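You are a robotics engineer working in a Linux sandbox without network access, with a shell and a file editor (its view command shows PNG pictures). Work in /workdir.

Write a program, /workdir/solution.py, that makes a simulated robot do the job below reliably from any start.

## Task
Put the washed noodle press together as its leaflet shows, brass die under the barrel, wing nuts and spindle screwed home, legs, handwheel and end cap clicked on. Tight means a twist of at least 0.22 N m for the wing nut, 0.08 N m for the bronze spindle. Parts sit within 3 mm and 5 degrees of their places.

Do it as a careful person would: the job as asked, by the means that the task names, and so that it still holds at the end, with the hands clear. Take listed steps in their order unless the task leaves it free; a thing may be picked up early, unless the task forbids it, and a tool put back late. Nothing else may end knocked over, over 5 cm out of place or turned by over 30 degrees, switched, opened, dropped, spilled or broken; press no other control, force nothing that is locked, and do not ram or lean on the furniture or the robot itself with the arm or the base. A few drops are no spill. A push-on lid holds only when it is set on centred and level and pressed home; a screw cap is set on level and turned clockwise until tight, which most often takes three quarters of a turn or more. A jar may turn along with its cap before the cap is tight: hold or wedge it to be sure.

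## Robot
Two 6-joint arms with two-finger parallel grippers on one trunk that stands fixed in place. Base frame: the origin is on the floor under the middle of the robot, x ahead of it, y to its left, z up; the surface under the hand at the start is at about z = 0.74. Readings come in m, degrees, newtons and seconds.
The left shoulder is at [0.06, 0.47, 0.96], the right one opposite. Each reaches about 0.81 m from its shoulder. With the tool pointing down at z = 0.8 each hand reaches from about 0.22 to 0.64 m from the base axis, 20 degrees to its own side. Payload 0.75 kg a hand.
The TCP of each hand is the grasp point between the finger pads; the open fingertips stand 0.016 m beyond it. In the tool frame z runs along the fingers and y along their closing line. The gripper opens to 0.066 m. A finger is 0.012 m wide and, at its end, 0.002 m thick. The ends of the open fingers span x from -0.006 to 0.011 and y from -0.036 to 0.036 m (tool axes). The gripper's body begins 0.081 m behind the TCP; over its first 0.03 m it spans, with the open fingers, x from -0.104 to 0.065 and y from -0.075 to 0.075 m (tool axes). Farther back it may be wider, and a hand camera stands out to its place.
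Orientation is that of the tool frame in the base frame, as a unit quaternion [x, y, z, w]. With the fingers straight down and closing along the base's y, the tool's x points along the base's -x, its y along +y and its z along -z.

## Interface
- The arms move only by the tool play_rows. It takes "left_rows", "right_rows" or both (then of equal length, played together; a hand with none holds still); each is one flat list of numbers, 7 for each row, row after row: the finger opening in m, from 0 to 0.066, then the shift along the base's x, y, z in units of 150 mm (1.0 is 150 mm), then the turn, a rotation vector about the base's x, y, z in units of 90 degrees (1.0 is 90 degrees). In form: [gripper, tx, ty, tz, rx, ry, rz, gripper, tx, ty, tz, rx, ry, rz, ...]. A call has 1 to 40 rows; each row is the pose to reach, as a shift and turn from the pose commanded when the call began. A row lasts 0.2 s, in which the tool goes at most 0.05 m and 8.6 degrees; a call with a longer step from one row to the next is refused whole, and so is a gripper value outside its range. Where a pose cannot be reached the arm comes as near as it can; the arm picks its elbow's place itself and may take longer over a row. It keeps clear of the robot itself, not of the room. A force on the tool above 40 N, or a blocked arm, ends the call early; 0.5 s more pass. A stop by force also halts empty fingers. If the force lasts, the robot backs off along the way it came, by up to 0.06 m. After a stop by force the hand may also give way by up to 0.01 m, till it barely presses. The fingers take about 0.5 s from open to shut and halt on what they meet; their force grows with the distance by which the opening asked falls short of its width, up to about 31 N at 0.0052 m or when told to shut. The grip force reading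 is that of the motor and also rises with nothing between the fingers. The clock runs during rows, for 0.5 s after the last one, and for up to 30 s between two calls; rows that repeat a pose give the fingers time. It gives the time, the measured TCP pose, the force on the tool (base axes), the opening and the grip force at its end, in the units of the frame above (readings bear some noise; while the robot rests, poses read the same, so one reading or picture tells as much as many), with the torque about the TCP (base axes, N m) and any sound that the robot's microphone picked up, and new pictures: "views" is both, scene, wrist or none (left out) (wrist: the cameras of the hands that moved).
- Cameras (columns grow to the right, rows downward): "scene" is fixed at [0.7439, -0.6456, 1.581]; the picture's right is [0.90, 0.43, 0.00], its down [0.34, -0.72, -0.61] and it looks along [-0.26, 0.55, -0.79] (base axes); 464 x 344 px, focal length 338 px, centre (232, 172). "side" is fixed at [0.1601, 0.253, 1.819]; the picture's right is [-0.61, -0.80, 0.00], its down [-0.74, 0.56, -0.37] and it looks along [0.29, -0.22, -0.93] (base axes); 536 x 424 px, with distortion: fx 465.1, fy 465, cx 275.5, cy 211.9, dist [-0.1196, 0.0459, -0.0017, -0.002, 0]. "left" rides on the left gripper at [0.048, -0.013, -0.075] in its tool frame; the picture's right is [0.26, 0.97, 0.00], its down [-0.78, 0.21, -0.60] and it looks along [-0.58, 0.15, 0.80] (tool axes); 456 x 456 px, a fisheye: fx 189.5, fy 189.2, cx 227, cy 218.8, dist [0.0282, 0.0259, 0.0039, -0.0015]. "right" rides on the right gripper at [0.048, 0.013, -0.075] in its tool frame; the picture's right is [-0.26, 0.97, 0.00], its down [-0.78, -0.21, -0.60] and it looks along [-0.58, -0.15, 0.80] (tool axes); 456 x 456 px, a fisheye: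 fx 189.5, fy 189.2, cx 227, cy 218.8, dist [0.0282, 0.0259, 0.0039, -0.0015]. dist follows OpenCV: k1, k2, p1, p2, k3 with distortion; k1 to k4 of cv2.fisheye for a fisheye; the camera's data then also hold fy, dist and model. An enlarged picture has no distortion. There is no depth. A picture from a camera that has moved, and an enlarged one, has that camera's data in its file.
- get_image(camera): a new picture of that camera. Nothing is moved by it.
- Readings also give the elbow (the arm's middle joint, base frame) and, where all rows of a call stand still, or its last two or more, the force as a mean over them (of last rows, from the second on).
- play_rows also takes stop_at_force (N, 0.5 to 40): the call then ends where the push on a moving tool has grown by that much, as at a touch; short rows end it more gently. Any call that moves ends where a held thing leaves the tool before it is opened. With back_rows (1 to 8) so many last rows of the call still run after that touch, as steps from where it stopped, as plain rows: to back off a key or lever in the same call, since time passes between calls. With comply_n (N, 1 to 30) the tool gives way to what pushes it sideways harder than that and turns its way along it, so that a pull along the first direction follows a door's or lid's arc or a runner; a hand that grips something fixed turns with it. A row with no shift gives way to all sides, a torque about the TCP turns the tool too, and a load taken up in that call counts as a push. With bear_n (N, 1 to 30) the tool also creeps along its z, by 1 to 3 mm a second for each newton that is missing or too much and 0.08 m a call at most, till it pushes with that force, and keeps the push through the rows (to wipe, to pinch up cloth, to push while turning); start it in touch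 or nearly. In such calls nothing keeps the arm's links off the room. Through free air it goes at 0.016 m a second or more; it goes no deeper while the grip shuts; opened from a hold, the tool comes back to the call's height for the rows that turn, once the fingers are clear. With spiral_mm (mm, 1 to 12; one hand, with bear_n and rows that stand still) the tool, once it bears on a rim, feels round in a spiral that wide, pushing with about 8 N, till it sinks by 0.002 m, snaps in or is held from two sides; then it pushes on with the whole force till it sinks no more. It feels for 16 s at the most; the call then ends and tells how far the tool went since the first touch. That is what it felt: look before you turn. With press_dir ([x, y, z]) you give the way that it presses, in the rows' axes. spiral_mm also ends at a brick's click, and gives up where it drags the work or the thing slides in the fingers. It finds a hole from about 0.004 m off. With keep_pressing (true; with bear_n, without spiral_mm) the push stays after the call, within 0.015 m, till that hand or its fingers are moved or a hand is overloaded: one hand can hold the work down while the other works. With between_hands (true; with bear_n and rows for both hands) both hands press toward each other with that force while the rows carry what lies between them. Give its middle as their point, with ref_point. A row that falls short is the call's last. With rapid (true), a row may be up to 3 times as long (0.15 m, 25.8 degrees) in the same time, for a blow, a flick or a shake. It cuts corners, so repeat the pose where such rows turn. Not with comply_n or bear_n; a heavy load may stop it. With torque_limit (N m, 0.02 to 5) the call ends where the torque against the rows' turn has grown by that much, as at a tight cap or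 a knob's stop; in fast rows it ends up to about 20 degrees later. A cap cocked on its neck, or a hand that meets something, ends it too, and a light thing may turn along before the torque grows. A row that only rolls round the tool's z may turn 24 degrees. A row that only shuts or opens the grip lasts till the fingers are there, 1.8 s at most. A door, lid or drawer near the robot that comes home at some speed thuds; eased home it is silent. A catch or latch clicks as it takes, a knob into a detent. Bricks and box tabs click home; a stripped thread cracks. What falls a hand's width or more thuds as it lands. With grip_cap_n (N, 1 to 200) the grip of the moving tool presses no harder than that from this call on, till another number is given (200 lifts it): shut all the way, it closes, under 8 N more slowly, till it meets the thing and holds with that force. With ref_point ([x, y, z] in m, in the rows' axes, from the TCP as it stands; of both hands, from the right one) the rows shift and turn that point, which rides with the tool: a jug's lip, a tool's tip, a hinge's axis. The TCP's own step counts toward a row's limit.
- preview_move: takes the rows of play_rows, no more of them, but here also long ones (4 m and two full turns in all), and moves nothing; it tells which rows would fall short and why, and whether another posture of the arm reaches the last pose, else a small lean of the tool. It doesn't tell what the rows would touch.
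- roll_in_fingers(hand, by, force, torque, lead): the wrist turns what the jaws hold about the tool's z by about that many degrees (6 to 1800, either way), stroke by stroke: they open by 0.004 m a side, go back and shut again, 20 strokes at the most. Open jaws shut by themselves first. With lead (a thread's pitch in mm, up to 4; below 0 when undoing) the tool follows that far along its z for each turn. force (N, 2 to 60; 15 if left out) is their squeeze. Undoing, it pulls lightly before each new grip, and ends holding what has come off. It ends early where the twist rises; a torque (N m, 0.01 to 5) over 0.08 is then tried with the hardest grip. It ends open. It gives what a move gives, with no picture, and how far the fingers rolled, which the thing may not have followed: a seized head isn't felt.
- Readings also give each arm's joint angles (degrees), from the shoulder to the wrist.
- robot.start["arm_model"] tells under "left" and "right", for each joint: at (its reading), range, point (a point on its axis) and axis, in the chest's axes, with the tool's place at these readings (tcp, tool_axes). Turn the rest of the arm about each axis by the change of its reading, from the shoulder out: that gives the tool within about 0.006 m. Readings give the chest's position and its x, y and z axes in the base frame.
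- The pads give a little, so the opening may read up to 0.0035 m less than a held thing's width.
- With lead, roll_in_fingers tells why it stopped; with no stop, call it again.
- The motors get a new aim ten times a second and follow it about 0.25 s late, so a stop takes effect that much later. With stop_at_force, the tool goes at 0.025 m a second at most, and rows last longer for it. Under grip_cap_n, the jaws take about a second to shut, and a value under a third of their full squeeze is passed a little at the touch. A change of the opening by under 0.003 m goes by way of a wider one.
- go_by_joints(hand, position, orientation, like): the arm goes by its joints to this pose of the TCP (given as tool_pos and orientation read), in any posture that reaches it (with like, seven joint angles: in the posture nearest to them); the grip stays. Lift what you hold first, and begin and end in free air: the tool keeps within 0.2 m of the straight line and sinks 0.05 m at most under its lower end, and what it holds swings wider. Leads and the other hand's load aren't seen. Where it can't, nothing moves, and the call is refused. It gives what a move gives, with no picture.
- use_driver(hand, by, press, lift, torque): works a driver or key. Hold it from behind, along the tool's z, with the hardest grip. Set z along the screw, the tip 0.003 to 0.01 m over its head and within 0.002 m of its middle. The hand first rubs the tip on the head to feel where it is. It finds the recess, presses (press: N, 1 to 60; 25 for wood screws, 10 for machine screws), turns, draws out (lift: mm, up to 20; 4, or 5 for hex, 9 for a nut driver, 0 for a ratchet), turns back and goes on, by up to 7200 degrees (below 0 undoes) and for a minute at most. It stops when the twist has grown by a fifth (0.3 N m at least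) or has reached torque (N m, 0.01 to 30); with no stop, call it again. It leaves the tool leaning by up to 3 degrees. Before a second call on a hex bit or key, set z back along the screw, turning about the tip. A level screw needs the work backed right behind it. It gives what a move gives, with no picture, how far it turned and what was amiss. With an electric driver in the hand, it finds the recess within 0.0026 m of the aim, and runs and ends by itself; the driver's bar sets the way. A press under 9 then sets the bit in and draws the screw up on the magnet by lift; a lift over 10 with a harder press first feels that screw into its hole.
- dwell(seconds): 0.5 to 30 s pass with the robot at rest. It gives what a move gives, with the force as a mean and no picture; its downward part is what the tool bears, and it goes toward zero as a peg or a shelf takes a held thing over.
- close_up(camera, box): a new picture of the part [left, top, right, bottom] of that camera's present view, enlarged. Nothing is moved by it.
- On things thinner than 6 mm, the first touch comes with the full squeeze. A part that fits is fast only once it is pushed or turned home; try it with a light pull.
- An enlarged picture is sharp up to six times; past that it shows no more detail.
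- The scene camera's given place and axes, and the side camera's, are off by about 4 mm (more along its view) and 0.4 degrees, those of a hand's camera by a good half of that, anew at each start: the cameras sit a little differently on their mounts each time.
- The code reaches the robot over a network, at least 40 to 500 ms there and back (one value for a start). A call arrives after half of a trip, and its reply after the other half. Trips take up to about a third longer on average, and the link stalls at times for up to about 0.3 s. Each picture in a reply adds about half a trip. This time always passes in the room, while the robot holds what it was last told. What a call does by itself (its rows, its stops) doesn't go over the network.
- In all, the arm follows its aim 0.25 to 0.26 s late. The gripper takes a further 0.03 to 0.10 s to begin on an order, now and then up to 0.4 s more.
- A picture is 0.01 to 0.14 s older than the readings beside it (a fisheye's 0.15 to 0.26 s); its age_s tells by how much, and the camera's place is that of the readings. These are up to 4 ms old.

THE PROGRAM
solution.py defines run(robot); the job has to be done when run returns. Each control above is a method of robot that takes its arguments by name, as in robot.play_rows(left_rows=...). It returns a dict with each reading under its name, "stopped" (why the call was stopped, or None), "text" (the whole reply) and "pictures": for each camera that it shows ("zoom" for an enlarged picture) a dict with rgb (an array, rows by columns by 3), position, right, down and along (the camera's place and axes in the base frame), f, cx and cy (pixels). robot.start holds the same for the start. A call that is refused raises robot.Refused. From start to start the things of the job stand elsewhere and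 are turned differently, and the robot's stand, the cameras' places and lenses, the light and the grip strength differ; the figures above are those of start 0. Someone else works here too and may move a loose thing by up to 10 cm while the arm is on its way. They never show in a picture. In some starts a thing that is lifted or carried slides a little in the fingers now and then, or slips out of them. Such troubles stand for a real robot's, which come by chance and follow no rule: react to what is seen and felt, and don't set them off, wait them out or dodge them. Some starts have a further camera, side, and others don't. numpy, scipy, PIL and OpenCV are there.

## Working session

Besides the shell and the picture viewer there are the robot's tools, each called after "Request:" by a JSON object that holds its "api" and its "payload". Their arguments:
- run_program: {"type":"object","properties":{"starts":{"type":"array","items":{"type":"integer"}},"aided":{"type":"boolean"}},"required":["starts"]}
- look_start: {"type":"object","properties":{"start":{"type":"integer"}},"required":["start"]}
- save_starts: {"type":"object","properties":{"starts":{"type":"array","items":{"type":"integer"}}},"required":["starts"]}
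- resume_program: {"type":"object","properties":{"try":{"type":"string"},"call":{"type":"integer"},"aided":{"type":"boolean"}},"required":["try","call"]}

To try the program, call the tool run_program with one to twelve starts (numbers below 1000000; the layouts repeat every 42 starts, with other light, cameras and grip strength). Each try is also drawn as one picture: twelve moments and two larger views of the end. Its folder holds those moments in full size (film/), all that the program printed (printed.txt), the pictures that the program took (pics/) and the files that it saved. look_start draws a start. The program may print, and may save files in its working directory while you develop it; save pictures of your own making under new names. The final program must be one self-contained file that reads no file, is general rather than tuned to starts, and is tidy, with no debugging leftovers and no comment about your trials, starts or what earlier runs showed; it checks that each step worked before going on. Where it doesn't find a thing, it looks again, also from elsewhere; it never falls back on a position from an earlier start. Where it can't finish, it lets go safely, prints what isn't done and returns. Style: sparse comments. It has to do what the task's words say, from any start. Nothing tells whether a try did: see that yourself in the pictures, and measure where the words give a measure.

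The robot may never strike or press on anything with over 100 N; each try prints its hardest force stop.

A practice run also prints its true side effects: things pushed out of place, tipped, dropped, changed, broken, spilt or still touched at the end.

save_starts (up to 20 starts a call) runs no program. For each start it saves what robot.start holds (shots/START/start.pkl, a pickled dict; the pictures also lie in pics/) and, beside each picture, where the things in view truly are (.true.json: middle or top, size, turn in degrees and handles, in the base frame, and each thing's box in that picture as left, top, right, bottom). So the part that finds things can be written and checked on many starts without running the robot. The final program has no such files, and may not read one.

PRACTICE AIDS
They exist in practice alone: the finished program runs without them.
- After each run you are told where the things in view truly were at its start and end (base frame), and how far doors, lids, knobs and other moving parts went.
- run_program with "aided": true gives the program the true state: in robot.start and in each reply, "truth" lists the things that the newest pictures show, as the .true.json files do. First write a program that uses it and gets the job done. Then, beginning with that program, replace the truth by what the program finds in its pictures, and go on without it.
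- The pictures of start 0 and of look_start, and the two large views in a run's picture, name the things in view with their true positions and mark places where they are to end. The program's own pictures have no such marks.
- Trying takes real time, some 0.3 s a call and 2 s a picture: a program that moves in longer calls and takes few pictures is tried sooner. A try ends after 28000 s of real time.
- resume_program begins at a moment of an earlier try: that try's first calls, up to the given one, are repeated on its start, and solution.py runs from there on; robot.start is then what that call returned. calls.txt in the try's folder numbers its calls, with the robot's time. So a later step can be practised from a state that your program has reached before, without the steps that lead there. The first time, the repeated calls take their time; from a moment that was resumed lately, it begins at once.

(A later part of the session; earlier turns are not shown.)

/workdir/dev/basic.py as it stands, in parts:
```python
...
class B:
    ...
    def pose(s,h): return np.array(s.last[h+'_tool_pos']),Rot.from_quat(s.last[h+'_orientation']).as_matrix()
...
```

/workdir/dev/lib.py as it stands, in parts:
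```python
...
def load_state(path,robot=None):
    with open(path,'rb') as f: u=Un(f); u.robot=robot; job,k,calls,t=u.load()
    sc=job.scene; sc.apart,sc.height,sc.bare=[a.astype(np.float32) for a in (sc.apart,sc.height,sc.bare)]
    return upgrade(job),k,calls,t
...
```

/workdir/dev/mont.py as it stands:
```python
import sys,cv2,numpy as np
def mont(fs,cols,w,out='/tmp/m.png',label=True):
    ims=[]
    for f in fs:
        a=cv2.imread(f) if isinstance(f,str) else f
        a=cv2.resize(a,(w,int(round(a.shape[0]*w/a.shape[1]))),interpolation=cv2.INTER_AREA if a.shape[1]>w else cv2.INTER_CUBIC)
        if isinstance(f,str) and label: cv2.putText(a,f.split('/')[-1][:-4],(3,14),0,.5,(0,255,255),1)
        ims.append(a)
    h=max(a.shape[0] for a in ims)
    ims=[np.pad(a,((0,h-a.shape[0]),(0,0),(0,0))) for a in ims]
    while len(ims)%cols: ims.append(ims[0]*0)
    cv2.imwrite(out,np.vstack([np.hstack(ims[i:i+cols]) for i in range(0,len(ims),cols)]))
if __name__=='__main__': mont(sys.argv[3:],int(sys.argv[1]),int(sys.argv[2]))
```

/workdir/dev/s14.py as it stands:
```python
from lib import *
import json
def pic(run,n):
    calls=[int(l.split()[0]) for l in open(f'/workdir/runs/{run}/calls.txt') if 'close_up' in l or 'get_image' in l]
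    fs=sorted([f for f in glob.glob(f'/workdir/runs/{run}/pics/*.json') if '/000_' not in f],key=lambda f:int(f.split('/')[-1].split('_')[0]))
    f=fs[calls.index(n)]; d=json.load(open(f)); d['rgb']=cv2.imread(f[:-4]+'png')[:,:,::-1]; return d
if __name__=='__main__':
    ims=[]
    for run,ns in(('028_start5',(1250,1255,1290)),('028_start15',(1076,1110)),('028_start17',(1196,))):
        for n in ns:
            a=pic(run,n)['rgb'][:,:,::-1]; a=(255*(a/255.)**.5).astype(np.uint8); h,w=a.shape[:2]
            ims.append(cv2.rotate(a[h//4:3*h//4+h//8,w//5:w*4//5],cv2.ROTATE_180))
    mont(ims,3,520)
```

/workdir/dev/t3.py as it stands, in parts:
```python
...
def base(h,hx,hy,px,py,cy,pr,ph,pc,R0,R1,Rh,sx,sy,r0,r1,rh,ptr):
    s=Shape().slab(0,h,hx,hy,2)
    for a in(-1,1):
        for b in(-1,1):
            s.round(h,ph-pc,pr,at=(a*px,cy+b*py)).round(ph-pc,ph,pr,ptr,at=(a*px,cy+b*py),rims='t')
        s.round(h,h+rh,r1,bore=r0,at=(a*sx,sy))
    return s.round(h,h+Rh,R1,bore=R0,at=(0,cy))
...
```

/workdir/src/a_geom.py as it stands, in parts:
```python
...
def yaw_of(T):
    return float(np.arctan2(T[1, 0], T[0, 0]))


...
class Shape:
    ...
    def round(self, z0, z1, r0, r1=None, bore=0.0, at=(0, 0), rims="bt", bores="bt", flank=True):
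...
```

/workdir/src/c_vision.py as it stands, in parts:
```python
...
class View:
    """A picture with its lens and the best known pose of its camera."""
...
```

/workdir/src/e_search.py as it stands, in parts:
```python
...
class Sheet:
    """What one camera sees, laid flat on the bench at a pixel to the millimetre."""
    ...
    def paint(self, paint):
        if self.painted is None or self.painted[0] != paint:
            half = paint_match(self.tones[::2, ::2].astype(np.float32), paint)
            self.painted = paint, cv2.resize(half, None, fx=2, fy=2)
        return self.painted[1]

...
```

```bash
cd /workdir && cat src/d_arm.py
```

```text
# ---------------------------------------------------------------- arms

OPEN = 0.066
JOINT_ZEROS = np.array([0, -78.795, -11.19, 0, -0.04, 0])
FRICTION = np.array([0.13, 1.15, 0.42, 0.1, 0.14, 0.1]) * DEG
SAG = np.array([0, 0.2, 0.09, 0.65, 0.65, 0]) * DEG
GIVE = np.array([0.37, 0.2, 0.1, 0.6, 0.65, 4.5]) * DEG
JOINT_LIMITS = np.array([[-170, -170, 3, -170, -100, -174], [170, -9.1, 165, 170, 125, 174]]) * DEG
STILL = np.array([0.015, 0.015, 0.03, 0.04, 0.03, 0.04]) * DEG
OFFSET_SPREAD = np.array([1.3, 1.3, 1.3, 3, 3, 2.5]) * DEG
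LINK_WEIGHTS = (7.84, 6.86, 1.96, 6.86)
MOST_LIFT, OVERTAXED = 12.35, 0.3


class Setback(Exception):
    """A step did not go as planned."""


class Stopped(Setback):
    """A move ended early."""


class Missing(Setback):
    """A part is not found anywhere."""


class Stuck(Setback):
    """No move is found that has reach and room."""


def jacobian_at(shoulder, q):
    T, points, axes = forward(shoulder, q)
    return T, np.r_[np.cross(axes, T[:3, 3] - points).T, axes.T]


def weight_torques(shoulder, q, carried=0.0):
    """What each joint bears of the arm's weight and a carried one, for any array of joint angles."""
    T, P, A = forward(shoulder, q)
    centres = [(P[1] + P[2]) / 2, (P[2] + P[3]) / 2, P[4], P[5] + 0.08 * T[..., :3, 2], T[..., :3, 3]]
    loads = list(zip((*LINK_WEIGHTS, carried), centres, (2, 3, 4, 6, 6)))
    return np.array([sum(w * (np.cross(UP, c - P[j]) * A[j]).sum(-1) for w, c, k in loads if k > j) for j in range(6)])


class Misreading:
    """Learns how the true tool pose differs from the read one: joint offsets plus a part that varies with posture."""

    def __init__(self, shoulder):
        self.shoulder, self.samples, self.solved = shoulder, [], None

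    def rigid_part(self):
        """The joints' offsets and the shoulder's shift."""
        if self.solved is None:
            return np.zeros(6), np.zeros(3)
        x = self.solved[1].T @ self.solved[3]
        return x[:6] * OFFSET_SPREAD, x[6:9] * 7 * MM

    def features(self, q):
        T, J = jacobian_at(self.shoulder, q)
        slide = np.r_[np.eye(3), np.zeros((3, 3))]
        return np.hstack([J * OFFSET_SPREAD, slide * 7 * MM, slide @ T[:3, :3] * 2 * MM])

    def kernel(self, qa, Fa, qb, Fb):
        apart = (((qa[:, None] - qb[None]) / [0.3, 0.35, 0.5, 0.6, 0.6, 1.0]) ** 2).sum(-1)
        local = np.diag([2.2 * MM] * 3 + [0.55 * DEG] * 3) ** 2
        return Fa @ Fb.T + np.kron(0.85 * np.exp(-0.5 * apart) + 0.15 * np.exp(-8 * apart), local)

    def add(self, q, error, cov):
        noise = cov + np.diag([0.35 * MM] * 3 + [0.1 * DEG] * 3) ** 2
        self.samples = [s for s in self.samples if np.abs(s[0] - q).max() > 0.05][-45:] + [(q, self.features(q), error, noise)]
        qs, F = np.array([s[0] for s in self.samples]), np.vstack([s[1] for s in self.samples])
        K = self.kernel(qs, F, qs, F)
        for i, s in enumerate(self.samples):
            K[6 * i:6 * i + 6, 6 * i:6 * i + 6] += s[3]
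        K = np.linalg.inv(K)
        self.solved = qs, F, K, K @ np.concatenate([s[2] for s in self.samples])

    def predict(self, q):
        F = self.features(q)
        cov = self.kernel(q[None], F, q[None], F)
        if self.solved is None:
            return np.zeros(6), cov
        qs, Fs, K, weights = self.solved
        cross = self.kernel(q[None], F, qs, Fs)
        return cross @ weights, cov - cross @ K @ cross.T


class Arm:
    """One arm. Its moves are aimed at read poses, and lead each joint by the lag that its friction causes."""

    def __init__(self, link, hand):
        self.link, self.hand = link, hand
        start = link.last
        self.shoulder = np.array(start["arm_model"][hand]["point"][1]) + np.round(start["chest position"], 3)
        self.signs = np.array([-1, 1, 1, -1, 1, -1]) if hand == "left" else np.ones(6)
        self.misreading = Misreading(self.shoulder)
        self.command = self.reported
        self.opening = OPEN
        self.learned = np.zeros((2, 6))
        self.held, self.load, self.strength = None, 0.0, MOST_LIFT
        self.eye = start["pictures"][hand]
        self.mount = self.find_mount()

    def reading(self, name):
        return self.link.last[f"{self.hand}_{name}"]

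    @property
    def reported(self):
        return frame(self.reading("tool_pos"), Rotation.from_quat(self.reading("orientation")).as_matrix())

    @property
    def angles(self):
        """The joint angles that agree best with the angles and the pose as read."""
        q = (np.delete(self.reading("joint angles"), 2) * self.signs + JOINT_ZEROS) * DEG
        T, J = jacobian_at(self.shoulder, q)
        weights = 1 / np.array([0.12 * MM] * 3 + [0.09 * DEG] * 3)
        J = J * weights[:, None]
        return q + np.linalg.solve(J.T @ J + np.eye(6) / (0.03 * DEG) ** 2, J.T @ (gap(T, self.reported) * weights))

    @property
    def read(self):
        return self.pose_at(self.angles)

    @property
    def width(self):
        return float(self.reading("gripper_width"))

    def joints(self, T):
        return joints_for(self.shoulder, T)

    def pose_at(self, q):
        return forward(self.shoulder, q)[0]

    def true_of(self, T):
        return nudged(T, self.misreading.predict(self.joints(T))[0])

    def read_of(self, T):
        guess = T
        for _ in range(3):
            guess = nudged(T, -self.misreading.predict(self.joints(guess))[0])
        return guess

    def true_joints(self, T):
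        """The joint readings, roughly, for any array of true tool poses."""
        offsets, shift = self.misreading.rigid_part()
        return joints_for(self.shoulder + shift, T) - offsets

    def rough_pose(self, q):
        offsets, shift = self.misreading.rigid_part()
        return forward(self.shoulder + shift, q + offsets)[0]

    def margin(self, T):
        return reach_margin(self.true_joints(T))

    def forearm(self, T):
        """Points under and beside the forearm for an array of tool poses."""
        _, points, axes = forward(self.shoulder, self.joints(T))
        below = np.cross(axes[2], axes[3])
        ring = np.stack([below, axes[2], -axes[2], unit(below + axes[2]), unit(below - axes[2])], 1) * 0.038
        return np.concatenate([(points[3] - axes[3] * back)[:, None] + ring for back in np.arange(0, 0.2, 0.025)], 1)

    def overload(self, q, thing):
        """By how many N m a thing is too heavy for the shoulder to raise it. It can still be held and lowered."""
        return weight_torques(self.shoulder, q, thing.kind.weight if thing else 0.0)[1] - self.strength

    @property
    def overtaxed(self):
        return self.overload(self.angles, self.held) > OVERTAXED

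    def lags(self, q):
        """Command minus joint angle while each joint runs down (row 0) or up (row 1)."""
        load = weight_torques(self.shoulder, q, self.load)
        friction = FRICTION + np.eye(6)[1] * 0.12 * DEG * (load[1] - 7)
        return np.array([-friction, friction]) - load * SAG + self.learned

    def give(self, q, force):
        """How far the joints yield when the tool exerts a force (and torque)."""
        return jacobian_at(self.shoulder, q)[1][:len(force)].T @ force * GIVE

    def resync(self):
        """Makes the commanded pose known again, and holds the arm where it is."""
        q = self.angles
        T = self.pose_at(np.clip(q + self.lags(q).mean(0), *JOINT_LIMITS))
        self.command = self.read
        self.link.call("go_by_joints", hand=self.hand, position=T[:3, 3].tolist(), like=list(self.reading("joint angles")),
                       orientation=Rotation.from_matrix(T[:3, :3]).as_quat().tolist())
        self.command = T

    def play(self, poses, openings=None, **options):
        """Plays commanded poses, with further rows between any that lie too far apart."""
        openings = [self.opening] * len(poses) if openings is None else openings
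        steps, last = [], self.command
        for T, opening in zip(poses, openings):
            d = gap(last, T)
            count = int(max(norm(d[:3]) / 0.047, norm(d[3:]) / (8.2 * DEG))) + 1
            steps += [(nudged(last, d * (k + 1) / count), opening) for k in range(count)]
            last = T
        while steps:
            rows = []
            for T, opening in steps[:40]:
                d = gap(self.command, T)
                if norm(d[3:]) > 170 * DEG:
                    break
                rows += [float(opening), *(d[:3] / 0.15).tolist(), *(d[3:] / (90 * DEG)).tolist()]
            (T, self.opening), steps = steps[len(rows) // 7 - 1], steps[len(rows) // 7:]
            reply = self.link.call("play_rows", **{f"{self.hand}_rows": rows}, **options)
            self.command = T
            if reply["stopped"] or "out of reach" in reply["text"]:
                self.resync()
                raise Stopped(f"the {self.hand} arm was stopped ({reply['stopped'] or 'out of reach'})")
        return reply

    def follow(self, path, learn=True, force=(0, 0, 0), **options):
        """Runs through joint angles, one set to a row, after a row that takes up the friction; bears with force."""
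        q = self.angles
        lead, ways, poses = self.joints(self.command) - q - self.give(q, force), np.zeros(6), []
        for target in path:
            if target[1] < q[1] and not np.any(force) and self.overload(target, self.held) > OVERTAXED:
                target = np.where(np.arange(6) == 1, q, target)
            (low, high), give = self.lags(target), self.give(target, force)
            moves = np.abs(target - q) > STILL
            ways = np.where(moves, np.sign(target - q), ways)
            before, lead = lead, np.where(ways > 0, high, np.where(ways < 0, low, lead))
            if not poses and np.abs(lead - before)[1:3].max() > 0.5 * DEG:
                poses.append(self.pose_at(q + give + before + 0.85 * (lead - before)))
            q = np.where(moves, target, q)
            poses.append(self.pose_at(np.clip(target + give + lead, *JOINT_LIMITS)))
        reply = self.play(poses, **options)
        if learn:
            miss = np.clip(target - self.angles, -0.5 * FRICTION, 0.5 * FRICTION)
            for j in np.nonzero(ways)[0]:
                self.learned[int(ways[j] > 0), j] += miss[j] * (0.6 if j == 1 else 0.3)
        return reply

    def line(self, *poses, pace=5 * MM, **options):
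        """Goes straight to one read pose after the other, slowing toward each."""
        start, path = self.read, []
        for T in poses:
            d = gap(start, T)
            count = int(max(norm(d[:3]), norm(d[3:]) * 0.15) / pace) + 2
            path += [self.joints(nudged(start, d * (1 - (1 - k / count) ** 2))) for k in range(1, count + 1)]
            start = T
        return self.follow(path, **options)

    def lift(self, height):
        """Lifts what the fingers hold, and corrects its weight by how far the arm falls short."""
        aim, self.load = shifted(self.read, height * UP), self.held.kind.weight
        self.line(aim, learn=False)
        q = self.angles
        sink = (jacobian_at(self.shoulder, q)[1] @ self.give(q, UP))[2]
        self.load = max(0.0, self.load + float(np.clip(0.45 * (aim[2, 3] - self.read[2, 3]) / sink, -2, 2)))

    def push(self, q, forces, **options):
        """Leans on what the hand touches at joint angles q with one force (and torque) after the other."""
        low, high = self.lags(q)
        poses = []
        for force in forces:
            give = self.give(q, force)
            command = q + give + (low + high) / 2 + np.clip(2 * give, (low - high) / 2, (high - low) / 2)
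            poses.append(self.pose_at(np.clip(command, *JOINT_LIMITS)))
        return self.play(poses, **options)

    def grip(self, *openings, force=200):
        self.play([self.command] * (len(openings) + 1), openings + openings[-1:], grip_cap_n=force)

    def release(self, opening):
        """Opens the fingers; a stop by force halts them, so they are then told again."""
        for _ in range(2):
            with contextlib.suppress(Stopped):
                return self.grip(opening)
        return self.grip(opening)

    def views(self, *balls, whole=False):
        """The hand camera's pictures of (centre, radius) balls, placed where the hand is believed, and that pose."""
        self.link.call("dwell", seconds=0.6)
        lens, tool = View(self.eye), self.true_of(self.read)
        lens.pose = tool @ self.mount
        views = [self.link.enlarged(self.hand, lens, *ball) for ball in balls]
        if whole:
            views.append(View(self.link.call("get_image", camera=self.hand)["pictures"][self.hand]))
        tool = self.true_of(self.read)
        for view in views:
            view.pose, view.blockers = tool @ self.mount, hand_bodies(tool, self.width + 2 * MM, 1.5 * MM)
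        return views, tool

    def find_mount(self):
        """Places the camera on the hand by the outlines of the open fingers."""
        view = View(self.eye)
        view.pose = inv(self.reported) @ view.given
        outline = Shape()
        for side in (-1, 1):
            for a, b in FINGER_OUTLINE:
                ends = (np.array([a, b]) + [0, self.width / MM / 2, 0]) * [1, side, 1]
                outline.line(*ends, count=int(norm(ends[1] - ends[0]) / 2) + 1)

        def edges_at(pose):
            view.pose = pose
            return [Edges(view, outline.points, outline.tangents)]

        fit = fit_pose(view.pose, spread_of([2, 2, 3], 0.25), view.eye, edges_at, -1, rounds=4)
        return fit.pose


class Link:
    """The robot and its latest readings."""

    def __init__(self, robot):
        self.robot, self.last, self.sounds = robot, dict(robot.start), []

    def call(self, name, **arguments):
        try:
            reply = getattr(self.robot, name)(**arguments)
        except self.robot.Refused as refusal:
            raise Setback(f"{name} was refused: {refusal}") from None
        self.last.update(reply)
        for line in reply["text"].splitlines():
            if line.startswith("heard"):
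                self.sounds += re.findall("snap|pop|crack|thud", line)
        DEV.call(name, arguments, reply)  # dev
        return reply

    def enlarged(self, camera, view, centre, radius):
        """An enlarged picture that holds the ball round centre."""
        ray = unit(centre - view.eye)
        side = unit(np.cross(ray, view.pose[:3, 1]))
        ring = [np.cos(a) * side + np.sin(a) * np.cross(ray, side) for a in np.arange(8) * np.pi / 4]
        uv = view.project(centre + radius * np.array(ring))
        low, high = np.clip(uv.min(0), 0, view.size - 20), np.clip(uv.max(0), 20, view.size)
        box = [int(v) for v in np.r_[low, np.maximum(high, low + 20)]]
        return View(self.call("close_up", camera=camera, box=box)["pictures"]["zoom"])
```

```bash
cd /workdir && cat src/c_vision.py; grep -n "def lying" -B3 -A22 src/a_geom.py; cat dev/ed.py dev/s34.py
```

```text
# ---------------------------------------------------------------- pictures and edge fitting

class View:
    """A picture with its lens and the best known pose of its camera."""

    def __init__(self, picture):
        self.rgb = np.ascontiguousarray(picture["rgb"])
        self.size = np.array(self.rgb.shape[1::-1])
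        self.focal = np.array([picture["f"], picture.get("fy", picture["f"])], float)
        self.centre = np.array([picture["cx"], picture["cy"]], float) - PIXEL_MIDDLE
        self.model, self.dist = picture.get("model"), picture.get("dist")
        axes = np.array([picture["right"], picture["down"], picture["along"]], float).T
        self.given = frame(picture["position"], Rotation.from_matrix(axes).as_matrix())
        self.pose = self.given.copy()
        self.blockers = []
        self._slopes = None

    @property
    def eye(self):
        return self.pose[:3, 3]

    def lens(self, Q):
        z = Q[..., 2:]
        if self.model == "fisheye":
            r = np.linalg.norm(Q[..., :2], axis=-1, keepdims=True) + 1e-12
            t = np.arctan2(r, z)
            k, s = self.dist, t * t
            uv = Q[..., :2] * (t * (1 + s * (k[0] + s * (k[1] + s * (k[2] + s * k[3])))) / r)
        else:
            uv = Q[..., :2] / np.maximum(z, 1e-4)
            if self.model == "radial":
                k1, k2, p1, p2, k3 = self.dist
                u, v = np.clip(uv[..., 0], -1.3, 1.3), np.clip(uv[..., 1], -1.3, 1.3)
                s = u * u + v * v
                g = 1 + s * (k1 + s * (k2 + s * k3))
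                uv = np.stack([u * g + 2 * p1 * u * v + p2 * (s + 2 * u * u), v * g + p1 * (s + 2 * v * v) + 2 * p2 * u * v], -1)
        return uv * self.focal + self.centre

    def project(self, P):
        return self.lens((np.asarray(P) - self.eye) @ self.pose[:3, :3])

    def inside(self, uv, margin=3):
        ok = np.all((uv > margin) & (uv < self.size - 1 - margin), -1)
        if self.model == "fisheye":
            ok &= np.linalg.norm(uv - self.centre, axis=-1) < 0.47 * self.size[0] - margin
        return ok

    @property
    def slopes(self):
        if self._slopes is None:
            image = cv2.GaussianBlur(np.sqrt(self.rgb.astype(np.float32) + 20) * 20, (0, 0), 0.8)
            self._slopes = [cv2.Sobel(image, cv2.CV_32F, 1 - k, k, ksize=3, scale=1 / 8) for k in (0, 1)]
        return self._slopes

    def strength(self, uv, normal):
        """Colour change across the normal at pixels uv (N, K, 2), damped where the change runs another way."""
        uv = uv.astype(np.float32)
        gx, gy = (cv2.remap(g, uv, None, cv2.INTER_LINEAR) for g in self.slopes)
        nx, ny = (normal[:, k, None, None].astype(np.float32) for k in (0, 1))
        across, along = ((gx * nx + gy * ny) ** 2).mean(-1), ((gy * nx - gx * ny) ** 2).mean(-1)
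        return np.sqrt(across) * (across / (across + along + 0.05)) ** 2

    def colours(self, P):
        uv = self.project(P).astype(np.float32)
        return cv2.remap(self.rgb, uv.reshape(1, -1, 2), None, cv2.INTER_LINEAR)[0].astype(float)

    def hidden(self, P, others):
        """Which points lie behind the given (shape, pose, margin) bodies or behind the robot."""
        hidden = np.zeros(len(P), bool)
        ray = self.eye - P
        length_sq = (ray ** 2).sum(1) + 1e-12
        for shape, T, grow in list(others) + self.blockers:
            to = apply(T, shape.middle) - P
            near = to - ray * np.clip((to * ray).sum(1) / length_sq, 0, 1)[:, None]
            test = np.nonzero(~hidden & ((near ** 2).sum(1) < (shape.radius + grow) ** 2))[0]
            if len(test):
                back = inv(T)
                hidden[test] = shape.hides(apply(back, P[test]), apply(back, self.eye), grow)
        return hidden

    def visible_edges(self, shape, T, others=()):
        P, D = shape.edges(apply(inv(T), self.eye))
        P, D = apply(T, P), D @ T[:3, :3].T
        keep = self.inside(self.project(P))
        P, D = P[keep], D[keep]
        keep = ~self.hidden(P, [(shape, T, -0.12 * MM), *others])
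        return P[keep], D[keep]


class Edges:
    """Model edge points of one view, with the picture's edges found along their normals."""

    PEAKS = 6

    def __init__(self, view, P, D):
        self.view, self.P = view, P
        self.uv = view.project(P)
        jac = np.stack([view.project(P + e * 1e-5) - self.uv for e in np.eye(3)], -1) / 1e-5
        self.tangent = unit(np.einsum("nij,nj->ni", jac, D))
        self.normal = self.tangent[:, ::-1] * [1, -1]
        self.pull = np.einsum("ni,nij->nj", self.normal, jac)

    def jacobian(self, pivot):
        return np.c_[self.pull, np.cross(self.P - pivot, self.pull)]

    def search(self, reach):
        steps = np.arange(-reach - 1, reach + 2.0)
        line = self.uv[:, None] + steps[None, :, None] * self.normal[:, None]
        g = sum(self.view.strength(line + k * self.tangent[:, None], self.normal) for k in (-1.5, 0, 1.5)) / 3
        a, b, c = g[:, :-2], g[:, 1:-1], g[:, 2:]
        peak = (b >= a) & (b > c) & self.view.inside(line[:, 1:-1], 1)
        worth = np.where(peak, b * b / (b * b + 2.0 ** 2) * (0.6 + 0.4 * b / (b + 10)), 0)
        where = steps[1:-1] + 0.5 * (a - c) / np.minimum(a - 2 * b + c, -1e-6) * peak
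        order = np.argsort(-worth, 1)[:, :self.PEAKS + reach // 4]
        return np.take_along_axis(where, order, 1), np.take_along_axis(worth, order, 1)


def solve_edges(J, where, worth, start, reach, rng):
    """The change x, in units of its prior's spread, that lays the model edges (moving by J x) on found ones."""
    size = J.shape[1]
    per_point = min(1.0, 120 / len(J))

    def merit(x, width):
        miss = (where - (J @ x)[:, None]) / width
        return (worth * np.exp(-0.5 * miss * miss)).max(1).sum() * per_point - 0.25 * np.sum((x + start) ** 2)

    def settle(x, widths):
        for width in widths:
            w = worth * np.exp(-0.5 * ((where - (J @ x)[:, None]) / width) ** 2)
            total = w.sum(1)
            aim = (w * where).sum(1) / (total + 1e-9)
            weight = total / (total + 0.15) * worth.max(1) * per_point / max(width, 1.0) ** 2
            H = (J.T * weight) @ J + np.eye(size)
            x = np.linalg.solve(H, J.T @ (weight * aim) - start)
        return x, H

    seeds = [np.zeros(size)]
    if reach > 6:
        cells = np.arange(-reach - 2, reach + 3)
        rows = np.arange(len(J))[::max(1, len(J) // 200)]
        cloud = rng.normal(size=(1200, size)) * rng.uniform(0.2, 1.4, (1200, 1)) - start
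        for width in np.geomspace(reach / 6, 1.3, 4):
            table = (worth[rows, None] * np.exp(-0.5 * ((where[rows, None] - cells[:, None]) / width) ** 2)).max(2)
            table = (table - 0.7 * table.mean(1, keepdims=True)).astype(np.float32)
            index = np.clip(np.rint(cloud @ J[rows].T).astype(int) + reach + 2, 0, len(cells) - 1)
            score = table[np.arange(len(rows)), index].mean(1) * 120 - 0.25 * ((cloud + start) ** 2).sum(1)
            best = cloud[np.argsort(-score)[:24]]
            step = np.linalg.cholesky(np.linalg.inv(J[rows].T @ J[rows] / len(rows) / width ** 2 + 4 * np.eye(size)))
            jitter = rng.normal(size=(600, size)) @ step.T * rng.uniform(0.1, 0.9, (600, 1))
            cloud = np.vstack([best, np.repeat(best, 25, 0) + jitter])
        seeds += list(best[:12:3])
    tries = [settle(x, (2.0, 1.5, 1.2, 1.0, 0.8, 0.8)) for x in seeds]
    x, H = max(tries, key=lambda t: merit(t[0], 0.9))
    miss = np.abs(where - (J @ x)[:, None])
    return x, H, float((worth * (miss < 1.3)).max(1).mean())


class Fit:
    """A fitted pose, its covariance as shift and turn about the fit's pivot, and how well the edges agreed."""

    def __init__(self, pose, cov=None, quality=0.0, count=0):
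        self.pose, self.cov, self.quality, self.count = pose, cov, quality, count


def fit_pose(T, spread, pivot, edges_at, sign, rounds=3, most=40):
    """Refines T within spread (6 x n) about pivot; edges_at(T) gives the Edges that move with it, or against it."""
    rng = np.random.default_rng(1)
    x, fit = np.zeros(spread.shape[1]), Fit(T)
    for k in range(rounds):
        groups = [e for e in edges_at(fit.pose) if len(e.P)]
        if sum(len(e.P) for e in groups) < 12:
            return Fit(T)
        J = sign * np.vstack([e.jacobian(pivot + spread[:3] @ x) for e in groups]) @ spread
        reach = int(np.clip(2.5 * np.percentile(np.linalg.norm(J, axis=1), 80), 4, most))
        reach = min(reach, (most, 9, 4)[min(k, 2)])
        found = [e.search(reach) for e in groups]
        step, H, quality = solve_edges(J, np.vstack([f[0] for f in found]), np.vstack([f[1] for f in found]), x, reach, rng)
        x = x + step
        fit = Fit(nudged(T, spread @ x, pivot), spread @ np.linalg.inv(H) @ spread.T, quality, len(J))
    return fit


def thinned(P, D, most):
    keep = np.linspace(0, len(P) - 1, most).astype(int) if len(P) > most else slice(None)
    return P[keep], D[keep]


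def fit_body(views, shape, T, spread, others=(), **options):
    def edges_at(pose):
        return [Edges(v, *evenly(v, *v.visible_edges(shape, pose, others), 260)) for v in views]

    return fit_pose(T, spread, apply(T, shape.middle), edges_at, 1, **options)


def spread_of(shift, turn):
    """Columns of independent errors: shift in mm and turn in degrees, each one number or three."""
    S = np.diag(np.r_[np.broadcast_to(shift, 3) * MM, np.broadcast_to(turn, 3) * DEG])
    return S[:, np.diag(S) > 0]


def carry_views(views, old, new):
    """Moves the views' cameras, and the hand that they see, along with a pose."""
    move = new @ inv(old)
    for v in views:
        v.pose, v.blockers = move @ v.pose, [(shape, move @ T, grow) for shape, T, grow in v.blockers]


def fit_camera(views, bodies, T, spread, extra=(), **options):
    """Refines the pose T that the views' cameras ride on, from the edges of known (shape, pose) bodies."""
    mount = inv(T) @ views[0].pose

    def carry(pose):
        carry_views(views, views[0].pose, pose @ mount)

    def edges_at(pose):
        carry(pose)
        groups = []
        for v in views:
            seen = [v.visible_edges(s, at, [(o, p, -0.12 * MM) for o, p in bodies if p is not at] + list(extra)) for s, at in bodies]
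            groups.append(Edges(v, *evenly(v, np.vstack([p for p, _ in seen]), np.vstack([d for _, d in seen]), 500)))
        return groups

    fit = fit_pose(T, spread, T[:3, 3], edges_at, -1, **options)
    carry(fit.pose)
    return fit


def evenly(view, P, D, most):
    """Edge points thinned so that none crowd in the picture."""
    if len(P):
        cell = np.floor(view.project(P) / 4).astype(int)
        keep = np.sort(np.unique(cell[:, 0] * 4096 + cell[:, 1], return_index=True)[1])
        P, D = P[keep], D[keep]
    return thinned(P, D, most)


94-ON_SIDE = frame(R=-np.eye(3)[::-1])
95-
96-
97:def lying(T):
98-    return lean_of(T) > 45 * DEG
99-
100-
101-def level(T, z):
102-    """The nearest pose at height z that stands upright or lies on its side."""
103-    if lying(T):
104-        return flat(*T[:2, 3], z, np.arctan2(-T[1, 2], -T[0, 2])) @ ON_SIDE
105-    return flat(*T[:2, 3], z, yaw_of(T))
106-
107-
108-def spin(T, angle):
109-    return T @ flat(0, 0, 0, angle)
110-
111-
112-def skews(P):
113-    S = np.zeros(P.shape[:-1] + (3, 3))
114-    S[..., 0, 1], S[..., 0, 2], S[..., 1, 2] = -P[..., 2], P[..., 1], -P[..., 0]
115-    return S - np.swapaxes(S, -1, -2)
116-
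117-
118-# ---------------------------------------------------------------- shapes
119-
def ed(f,*pairs):
    p='/workdir/src/'+f if not f.startswith('/') else f; s=open(p).read()
    for a,b in zip(pairs[::2],pairs[1::2]):
        if isinstance(a,tuple):
            i=s.index(a[0]); j=s.index(a[1],i+1) if a[1] else len(s); s=s[:i]+b+s[j:]
        else:
            assert s.count(a)==1,(s.count(a),a); s=s.replace(a,b)
    open(p,'w').write(s)
from s8 import *
def go(path,tweak=None,fresh=True):
    job=load_state(path)[0]; out=[]; t0=time.time()
    if tweak: tweak(job)
    if fresh: job.todo=job.seats(); job.shut_in=[]; job.look_ahead()
    t1=time.time()-t0; job.complete=lambda seat:dry(job,seat,out); DEV.step=lambda j:0
    job.work()
    print(path[-24:],f'({t1:.0f}+{time.time()-t0:.0f}s)',[t.name for t,_ in job.shut_in],' '.join(o for o in out if 'XX' in o or 'table' in o or '*' in o or '~' in o or int(re.findall(r'/(\d+)',o+'/99')[0])>=int(os.environ.get('C',20))),flush=True)
if __name__=='__main__':
    for s in sys.argv[1].split(','): go(glob.glob(f'/workdir/runs/038_start{s}/state_0.pkl')[0])
```

```bash
cd /workdir && ls shots 2>/dev/null | tr '\n' ' '; ls shots/32 shots/0 2>/dev/null | head -20; cat dev/s8.py dev/s37.py dev/s29.py; ls runs/039_start32 | head -30; df -h . | tail -1
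```

```text
0 1 10 11 12 13 14 15 16 17 18 19 2 3 4 5 6 7 8 9 shots/0:
pics
start.pkl
from lib import *
os.chdir('/workdir/dev/fake')
def dry(job,seat,out):
    txt=seat.name[:5]+('' if seat.host else '*')+':'; th=None
    for _ in range(9):
        L=[seat.meant] if seat.meant else job.loose(seat.name)
        if not L: out.append(seat.name+' none'); return
        p=cheapest(plan_move(job.scene,job.arms,t,seat) for t in L)
        if not np.isfinite(p.cost) and seat.host and job.unblock(seat): continue
        if not np.isfinite(p.cost): th=L[0]; txt+='XXXX(%.0f,%.0f)'%tuple(min(norm((T[:3,3]-a.shoulder)[:2]) for a in job.arms)*100 for T in(th.pose,seat.pose)); th.pose=seat.pose; break
        th=p.thing; txt+=f'{p.arm.hand[0]}{180-lean_of(p.grasp.pose)/DEG:.0f}/{p.cost:.0f}'+'>'*p.resting+'~'*p.dragging+('[%.1f,%.1f]'%tuple(p.arm.overload(p.arm.true_joints(T@p.grasp.pose),th) for T in(p.source,p.goal)) if th.name=='table' else ''); th.pose=p.goal
        if not p.resting and not p.dragging: break
    th.fitted=bool(seat.host); seat.part=th
    if seat.host and seat.name in THREADS:
        sc=Screw(seat)
        try: w=best_swing(job.scene,job.arms,sc); txt+=f'@{w.span/DEG:.0f}'
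        except Stuck: txt+='@XXXX'
        th.pose=sc.home
    out.append(txt)
if __name__=='__main__':
  for s in sys.argv[1].split(','):
    job=load_state(f'state_f{s}.pkl')[0]; out=[]; t0=time.time()
    job.todo=job.seats(); job.look_ahead(); t1=time.time()-t0; job.complete=lambda seat:dry(job,seat,out); DEV.step=lambda j:0
    job.work()
    print(s,f'({t1:.0f}+{time.time()-t0:.0f}s)',[t.name for t,_ in job.shut_in],' '.join(o for o in out if 'XX' in o or 'table' in o or '*' in o or '~' in o or int(re.findall(r'/(\d+)',o+'/99')[0])>=int(os.environ.get('C',20))),flush=True)
from s14 import *
os.chdir('/tmp')
def groups_of(run,job):
    calls=[int(l.split()[0]) for l in open(f'/workdir/runs/{run}/calls.txt') if 'close_up' in l]
    calls=[c for k,c in enumerate(calls) if c==calls[0]+k]; G={}
    for c in calls:
        v=View(pic(run,c)); nm=min(job.fixed,key=lambda n:norm(job.fixed[n].given[:3,3]-v.given[:3,3])); lens=job.fixed[nm]
        v.pose=lens.pose@inv(lens.given)@v.given; v.blockers=[b for a in job.arms for b in arm_bodies(a.shoulder,a.joints(job.parks[a.hand]))]
        G.setdefault(nm,[]).append(v)
    return G
if __name__=='__main__':
  for run in sys.argv[1].split(','):
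    job=load_state(f'/workdir/runs/{run}/state_0.pkl')[0]; G=groups_of(run,job); old=list(job.scene.things); t0=time.time()
    ok=job.find_all(list(G.values()),[SURE])
    print(run,ok,len(G),f'{time.time()-t0:.0f}s','missing',[k.name for k in KINDS.values() if len(job.scene.named(k.name))<k.count],'new',[(t.name,t.pose[:3,3].round(3).tolist(),lying(t.pose)) for t in job.scene.things if not any(o.name==t.name and norm(o.pose[:3,3]-t.pose[:3,3])<.005 for o in old)])
    sheets=[Sheet(v) for v in G.values()]
    for s in sheets:
        for t in job.scene.things:
            if not lying(t.pose): s.cover(*t.body)
    for k in('spindle','leg'): print('    ',k,[(round(s,2),T[:2,3].round(3).tolist(),round(np.arctan2(T[1,2],T[0,2])/DEG)) for s,T in search(sheets,KINDS[k].fallen,job.area)[:3]],flush=True)
    for t in job.scene.things:
        if lying(t.pose):
            ims=[]
            for vs in G.values():
                v=min(vs,key=lambda v:norm(v.project(apply(t.pose,t.shape.middle)[None])[0]-v.size/2)); u=v.project(apply(t.pose,t.shape.middle)[None])[0]*3; im=draw(v,[t.body],3)
                ims.append(im[max(int(u[1])-200,0):int(u[1])+200,max(int(u[0])-200,0):int(u[0])+200])
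            mont(ims,2,500)
from lib import *
os.chdir('/tmp')
def topview(job,extra=(),name='/tmp/top.png',marks=()):
    sc=job.scene; im=np.full(Sheet.SIZE+(3,),255,np.uint8); im[sc.bare==0]=(200,200,200); im[sc.apart==0]=(120,120,120)
    im=np.ascontiguousarray(im)
    px=lambda P:(((np.asarray(P)[...,:2]-Sheet.CORNER)/MM)[...,::-1]).astype(np.int32)
    for col,ts in(((0,0,0),sc.things),((0,0,255),extra)):
        for t in ts:
            for u in px(apply(t.pose,np.vstack([t.shape.points,t.shape.hull]))): cv2.circle(im,tuple(map(int,u)),1,col,-1)
    for P,col in marks: cv2.circle(im,tuple(map(int,px(P))),4,col,-1)
    for a in job.arms:
        for r in(.55,.6,.65,.7,.75): cv2.circle(im,tuple(map(int,px(a.shoulder))),int(r*1000),(255,180,0) if a.hand=='left' else (0,180,0),1)
    cv2.imwrite(name,im[::-1,::-1])
if __name__=='__main__':
    job=load_state('/workdir/runs/038_start27/state_5.pkl')[0]; sc=job.scene; seat=job.todo[0]; th=job.loose('table')[0]
    G=grasps_for('table')
    for pose in(th.pose,flat(.49,.18,BENCH,88.5*DEG)):
        th.pose=pose
        takes=rate_takes(sc,job.arms,th)
        with sc.changed(gone=[th]):
            puts=rate_puts(sc,job.arms,seat); rests=rests_for(sc,th)
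        for a,t,p in zip(job.arms,takes,puts):
            print(a.hand,'take',t[0].min().round(1),np.isfinite(t[0]).sum(),'put',p[0].min().round(1),np.isfinite(p[0]).sum(),'both',(t[0]+p[0]).min())
        print([ (T[:2,3].round(2).tolist(),round(yaw_of(T)/DEG)) for T in rests])
    topview(job,[Thing(th.kind,T) for T in rests])
calls.txt
dbg
film.png
log.txt
printed.txt
solution.py
state_0.pkl
state_1.pkl
state_2.pkl
state_3.pkl
state_4.pkl
state_5.pkl
state_6.pkl
/dev/vda        252G   12G   70G  15% /
```

```bash
cd /workdir && cat > dev/s40.py <<'E'
from lib import *
seen={}
for p in sorted(glob.glob('/workdir/runs/0[23]*_start*/state_0.pkl'))+sorted(glob.glob('/workdir/dev/fake/state_f*.pkl')):
    s=int(re.findall(r'(?:start|state_f)(\d+)',p)[0]); seen[s]=p
for s,p in sorted(seen.items()):
    try: job=load_state(p)[0]
    except Exception as e: print(s,'ERR',repr(e)[:50]); continue
    b=job.base.pose[:3,3]; T=[t for t in job.scene.things if t.kind]
    lo=min(T,key=lambda t:t.pose[0,3]); hi=max(T,key=lambda t:t.pose[0,3])
    print(s,f'base {b[0]:.3f} {b[1]:.3f} yaw {yaw_of(job.base.pose)/DEG:.0f} min {lo.name} {lo.pose[0,3]:.3f} ({lo.pose[0,3]-b[0]:.3f}) max {hi.pose[0,3]:.3f} ({hi.pose[0,3]-b[0]:.3f}) y {min(t.pose[1,3] for t in T)-b[1]:.2f} {max(t.pose[1,3] for t in T)-b[1]:.2f}',len(T), job.arms[0].shoulder.round(3))
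E
python3 dev/s40.py
```

```text
0 base 0.536 -0.017 yaw 6 min seal 0.304 (-0.232) max 0.650 (0.114) y -0.36 0.38 21 [0.06 0.47 0.96]
1 base 0.524 0.009 yaw 8 min wing nut 0.282 (-0.242) max 0.601 (0.077) y -0.40 0.32 21 [0.06 0.47 0.96]
2 base 0.528 0.028 yaw -94 min wing nut 0.293 (-0.235) max 0.675 (0.147) y -0.33 0.35 21 [0.06 0.47 0.96]
3 base 0.506 0.003 yaw -88 min end cap 0.283 (-0.223) max 0.601 (0.095) y -0.38 0.35 21 [0.06 0.47 0.96]
4 base 0.464 -0.010 yaw -92 min spindle 0.320 (-0.144) max 0.626 (0.162) y -0.42 0.37 21 [0.06 0.47 0.96]
5 base 0.529 0.046 yaw -14 min seal 0.300 (-0.229) max 0.683 (0.154) y -0.40 0.36 21 [0.06 0.47 0.96]
6 base 0.531 -0.042 yaw 11 min end cap 0.288 (-0.243) max 0.721 (0.190) y -0.41 0.34 21 [0.06 0.47 0.96]
7 base 0.516 -0.007 yaw -2 min brass die 0.294 (-0.222) max 0.609 (0.093) y -0.37 0.38 21 [0.06 0.47 0.96]
8 base 0.541 0.024 yaw 9 min barrel 0.353 (-0.188) max 0.706 (0.165) y -0.37 0.36 21 [0.06 0.47 0.96]
9 base 0.558 -0.051 yaw -179 min brass die 0.351 (-0.207) max 0.671 (0.113) y -0.40 0.36 21 [0.06 0.47 0.96]
10 base 0.520 0.004 yaw -90 min seal 0.305 (-0.215) max 0.733 (0.213) y -0.40 0.31 21 [0.06 0.47 0.96]
11 base 0.541 -0.004 yaw 86 min spindle 0.302 (-0.239) max 0.685 (0.144) y -0.40 0.33 21 [0.06 0.47 0.96]
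12 base 0.493 0.004 yaw -96 min leg 0.290 (-0.203) max 0.674 (0.181) y -0.36 0.31 21 [0.06 0.47 0.96]
13 base 0.494 -0.057 yaw -90 min brass die 0.309 (-0.185) max 0.664 (0.170) y -0.38 0.36 21 [0.06 0.47 0.96]
14 base 0.589 -0.018 yaw -97 min brass die 0.367 (-0.221) max 0.744 (0.155) y -0.40 0.33 21 [0.06 0.47 0.96]
15 base 0.470 0.112 yaw -94 min brass die 0.291 (-0.179) max 0.730 (0.260) y -0.37 0.33 21 [0.06 0.47 0.96]
16 base 0.499 0.142 yaw -90 min wing nut 0.296 (-0.203) max 0.662 (0.163) y -0.37 0.35 21 [0.06 0.47 0.96]
17 base 0.492 -0.008 yaw -90 min end cap 0.278 (-0.214) max 0.650 (0.158) y -0.40 0.35 21 [0.06 0.47 0.96]
18 base 0.481 0.004 yaw -5 min end cap 0.278 (-0.203) max 0.658 (0.177) y -0.37 0.36 21 [0.06 0.47 0.96]
19 base 0.515 0.095 yaw 19 min end cap 0.292 (-0.223) max 0.627 (0.111) y -0.38 0.35 21 [0.06 0.47 0.96]
20 base 0.532 -0.027 yaw 8 min brass die 0.289 (-0.243) max 0.652 (0.120) y -0.39 0.38 21 [0.06 0.47 0.96]
21 base 0.495 0.045 yaw -90 min brass die 0.300 (-0.195) max 0.619 (0.124) y -0.39 0.37 21 [0.06 0.47 0.96]
22 base 0.530 0.103 yaw -100 min white die 0.313 (-0.216) max 0.674 (0.144) y -0.40 0.34 20 [0.06 0.47 0.96]
23 base 0.487 -0.049 yaw 180 min spindle 0.305 (-0.183) max 0.632 (0.145) y -0.38 0.37 21 [0.06 0.47 0.96]
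24 base 0.530 0.134 yaw 86 min wing nut 0.302 (-0.228) max 0.650 (0.119) y -0.37 0.35 21 [0.06 0.47 0.96]
25 base 0.495 -0.011 yaw -90 min wing nut 0.298 (-0.197) max 0.677 (0.181) y -0.38 0.35 21 [0.06 0.47 0.96]
26 base 0.545 0.083 yaw -83 min black die 0.372 (-0.174) max 0.691 (0.146) y -0.38 0.34 21 [0.06 0.47 0.96]
27 base 0.479 -0.101 yaw -85 min brass die 0.315 (-0.164) max 0.768 (0.289) y -0.39 0.37 21 [0.06 0.47 0.96]
28 base 0.493 -0.006 yaw -90 min brass die 0.296 (-0.197) max 0.684 (0.191) y -0.34 0.33 21 [0.06 0.47 0.96]
29 base 0.483 0.017 yaw -98 min white die 0.292 (-0.191) max 0.617 (0.135) y -0.41 0.35 21 [0.06 0.47 0.96]
30 base 0.489 0.109 yaw -80 min end cap 0.289 (-0.200) max 0.594 (0.106) y -0.38 0.34 21 [0.06 0.47 0.96]
31 base 0.512 0.106 yaw -93 min wing nut 0.290 (-0.222) max 0.676 (0.164) y -0.41 0.29 21 [0.06 0.47 0.96]
32 base 0.449 -0.037 yaw 18 min wing nut 0.269 (-0.180) max 0.541 (0.092) y -0.37 0.34 19 [0.06 0.47 0.96]
33 base 0.470 -0.005 yaw -89 min end cap 0.307 (-0.162) max 0.655 (0.185) y -0.37 0.34 21 [0.06 0.47 0.96]
34 base 0.506 0.033 yaw -161 min wing nut 0.296 (-0.210) max 0.702 (0.195) y -0.36 0.38 21 [0.06 0.47 0.96]
35 base 0.474 -0.008 yaw -92 min end cap 0.284 (-0.190) max 0.616 (0.142) y -0.41 0.38 21 [0.06 0.47 0.96]
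36 base 0.520 -0.012 yaw -98 min wing nut 0.292 (-0.228) max 0.629 (0.109) y -0.38 0.35 21 [0.06 0.47 0.96]
37 base 0.517 -0.011 yaw -98 min spindle 0.309 (-0.208) max 0.722 (0.205) y -0.37 0.33 21 [0.06 0.47 0.96]
38 base 0.546 0.107 yaw 88 min white die 0.290 (-0.256) max 0.641 (0.095) y -0.37 0.34 21 [0.06 0.47 0.96]
39 base 0.515 -0.007 yaw -91 min end cap 0.280 (-0.235) max 0.632 (0.116) y -0.39 0.37 21 [0.06 0.47 0.96]
40 base 0.543 -0.007 yaw -89 min wing nut 0.314 (-0.229) max 0.676 (0.132) y -0.38 0.36 21 [0.06 0.47 0.96]
```

Request:
{"api": "save_starts", "payload": {"starts": [25,32,33,35,39,40]}}

```text
shots/25: start.pkl, pics/000_scene.true.json, pics/000_right.true.json, pics/000_left.true.json, pics/000_side.true.json
shots/32: start.pkl, pics/000_scene.true.json, pics/000_right.true.json, pics/000_left.true.json, pics/000_side.true.json
shots/33: start.pkl, pics/000_scene.true.json, pics/000_right.true.json, pics/000_left.true.json, pics/000_side.true.json
shots/35: start.pkl, pics/000_scene.true.json, pics/000_right.true.json, pics/000_left.true.json, pics/000_side.true.json
shots/39: start.pkl, pics/000_scene.true.json, pics/000_right.true.json, pics/000_left.true.json, pics/000_side.true.json
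shots/40: start.pkl, pics/000_scene.true.json, pics/000_right.true.json, pics/000_left.true.json, pics/000_side.true.json
```

```bash
cd /workdir && ls dev/*.py | tr '\n' ' '; grep -l "class Fake" dev/*.py; ls dev/fake | head -5; ls runs/040_start39 | head -20
```

```text
dev/basic.py dev/build.py dev/cam.py dev/ed.py dev/fitdims.py dev/lg.py dev/lib.py dev/mont.py dev/rect.py dev/s1.py dev/s10.py dev/s11.py dev/s12.py dev/s13.py dev/s14.py dev/s15.py dev/s16.py dev/s17.py dev/s18.py dev/s19.py dev/s2.py dev/s20.py dev/s21.py dev/s22.py dev/s23.py dev/s24.py dev/s25.py dev/s26.py dev/s27.py dev/s28.py dev/s29.py dev/s3.py dev/s30.py dev/s31.py dev/s32.py dev/s33.py dev/s34.py dev/s35.py dev/s36.py dev/s37.py dev/s4.py dev/s40.py dev/s5.py dev/s6.py dev/s7.py dev/s8.py dev/s9.py dev/stub.py dev/t1.py dev/t10.py dev/t11.py dev/t12.py dev/t2.py dev/t3.py dev/t4.py dev/t5.py dev/t6.py dev/t7.py dev/t8.py dev/t9.py dev/top.py dev/u1.py dev/u2.py dev/unused.py dev/x1.py log.txt
state_f0.pkl
state_f1.pkl
state_f10.pkl
state_f11.pkl
calls.txt
dbg
film
film.png
log.txt
pics
printed.txt
solution.py
```

```bash
cd /workdir && cat > dev/s41.py <<'E'
from lib import *
os.chdir('/tmp')
def front_edge(sheets):
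    seen = sum((s.weight > 0).sum(1) for s in sheets)
    bench = sum(((s.weight > 0) & (s.paint("bench") > 0.4)).sum(1) for s in sheets)
    return Sheet.CORNER[0] + np.argmax(bench > 0.4 * seen + 50) * MM, (bench/np.maximum(seen,1))[:140:10]
ims=[]
for s in [0,1,4,9,14,15,18,25,32,33,35,39,40]:
    st=pickle.load(open(f'/workdir/shots/{s}/start.pkl','rb'))
    sheets=[Sheet([View(p)]) for n,p in st['pictures'].items() if n not in HANDS]
    print(s,*front_edge(sheets))
    if s in (0,32): ims.append(st['pictures']['scene']['rgb'][:,:,::-1])
mont(ims,2,700)
E
python3 dev/s41.py
```

```text
0 0.242 [0.   0.   0.   0.   0.   0.   0.   0.   0.16 0.77 0.77 0.78 0.75 0.68]
1 0.243 [0.   0.   0.   0.   0.   0.   0.   0.   0.   0.78 0.78 0.75 0.68 0.6 ]
4 0.25 [0.   0.   0.   0.   0.   0.   0.   0.   0.   0.71 0.75 0.74 0.7  0.69]
9 0.29400000000000004 [0.   0.   0.   0.   0.   0.   0.   0.   0.   0.   0.   0.   0.   0.37]
14 0.29800000000000004 [0. 0. 0. 0. 0. 0. 0. 0. 0. 0. 0. 0. 0. 0.]
15 0.248 [0.   0.   0.   0.   0.   0.   0.   0.   0.28 0.75 0.81 0.8  0.81 0.75]
18 0.243 [0.   0.   0.   0.   0.   0.   0.   0.   0.07 0.75 0.75 0.74 0.73 0.63]
25 0.246 [0.   0.   0.   0.   0.   0.   0.   0.   0.   0.72 0.86 0.86 0.84 0.8 ]
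32 0.19 [0.   0.   0.   0.43 0.89 0.87 0.82 0.79 0.74 0.72 0.64 0.6  0.62 0.66]
33 0.246 [0.   0.   0.   0.   0.   0.   0.   0.   0.   0.79 0.78 0.84 0.83 0.77]
35 0.242 [0.   0.   0.   0.   0.   0.   0.   0.   0.25 0.89 0.91 0.89 0.83 0.75]
39 0.248 [0.   0.   0.   0.   0.   0.   0.   0.   0.   0.66 0.81 0.8  0.78 0.76]
40 0.247 [0.   0.   0.   0.   0.   0.   0.   0.   0.   0.84 0.87 0.87 0.84 0.79]
```

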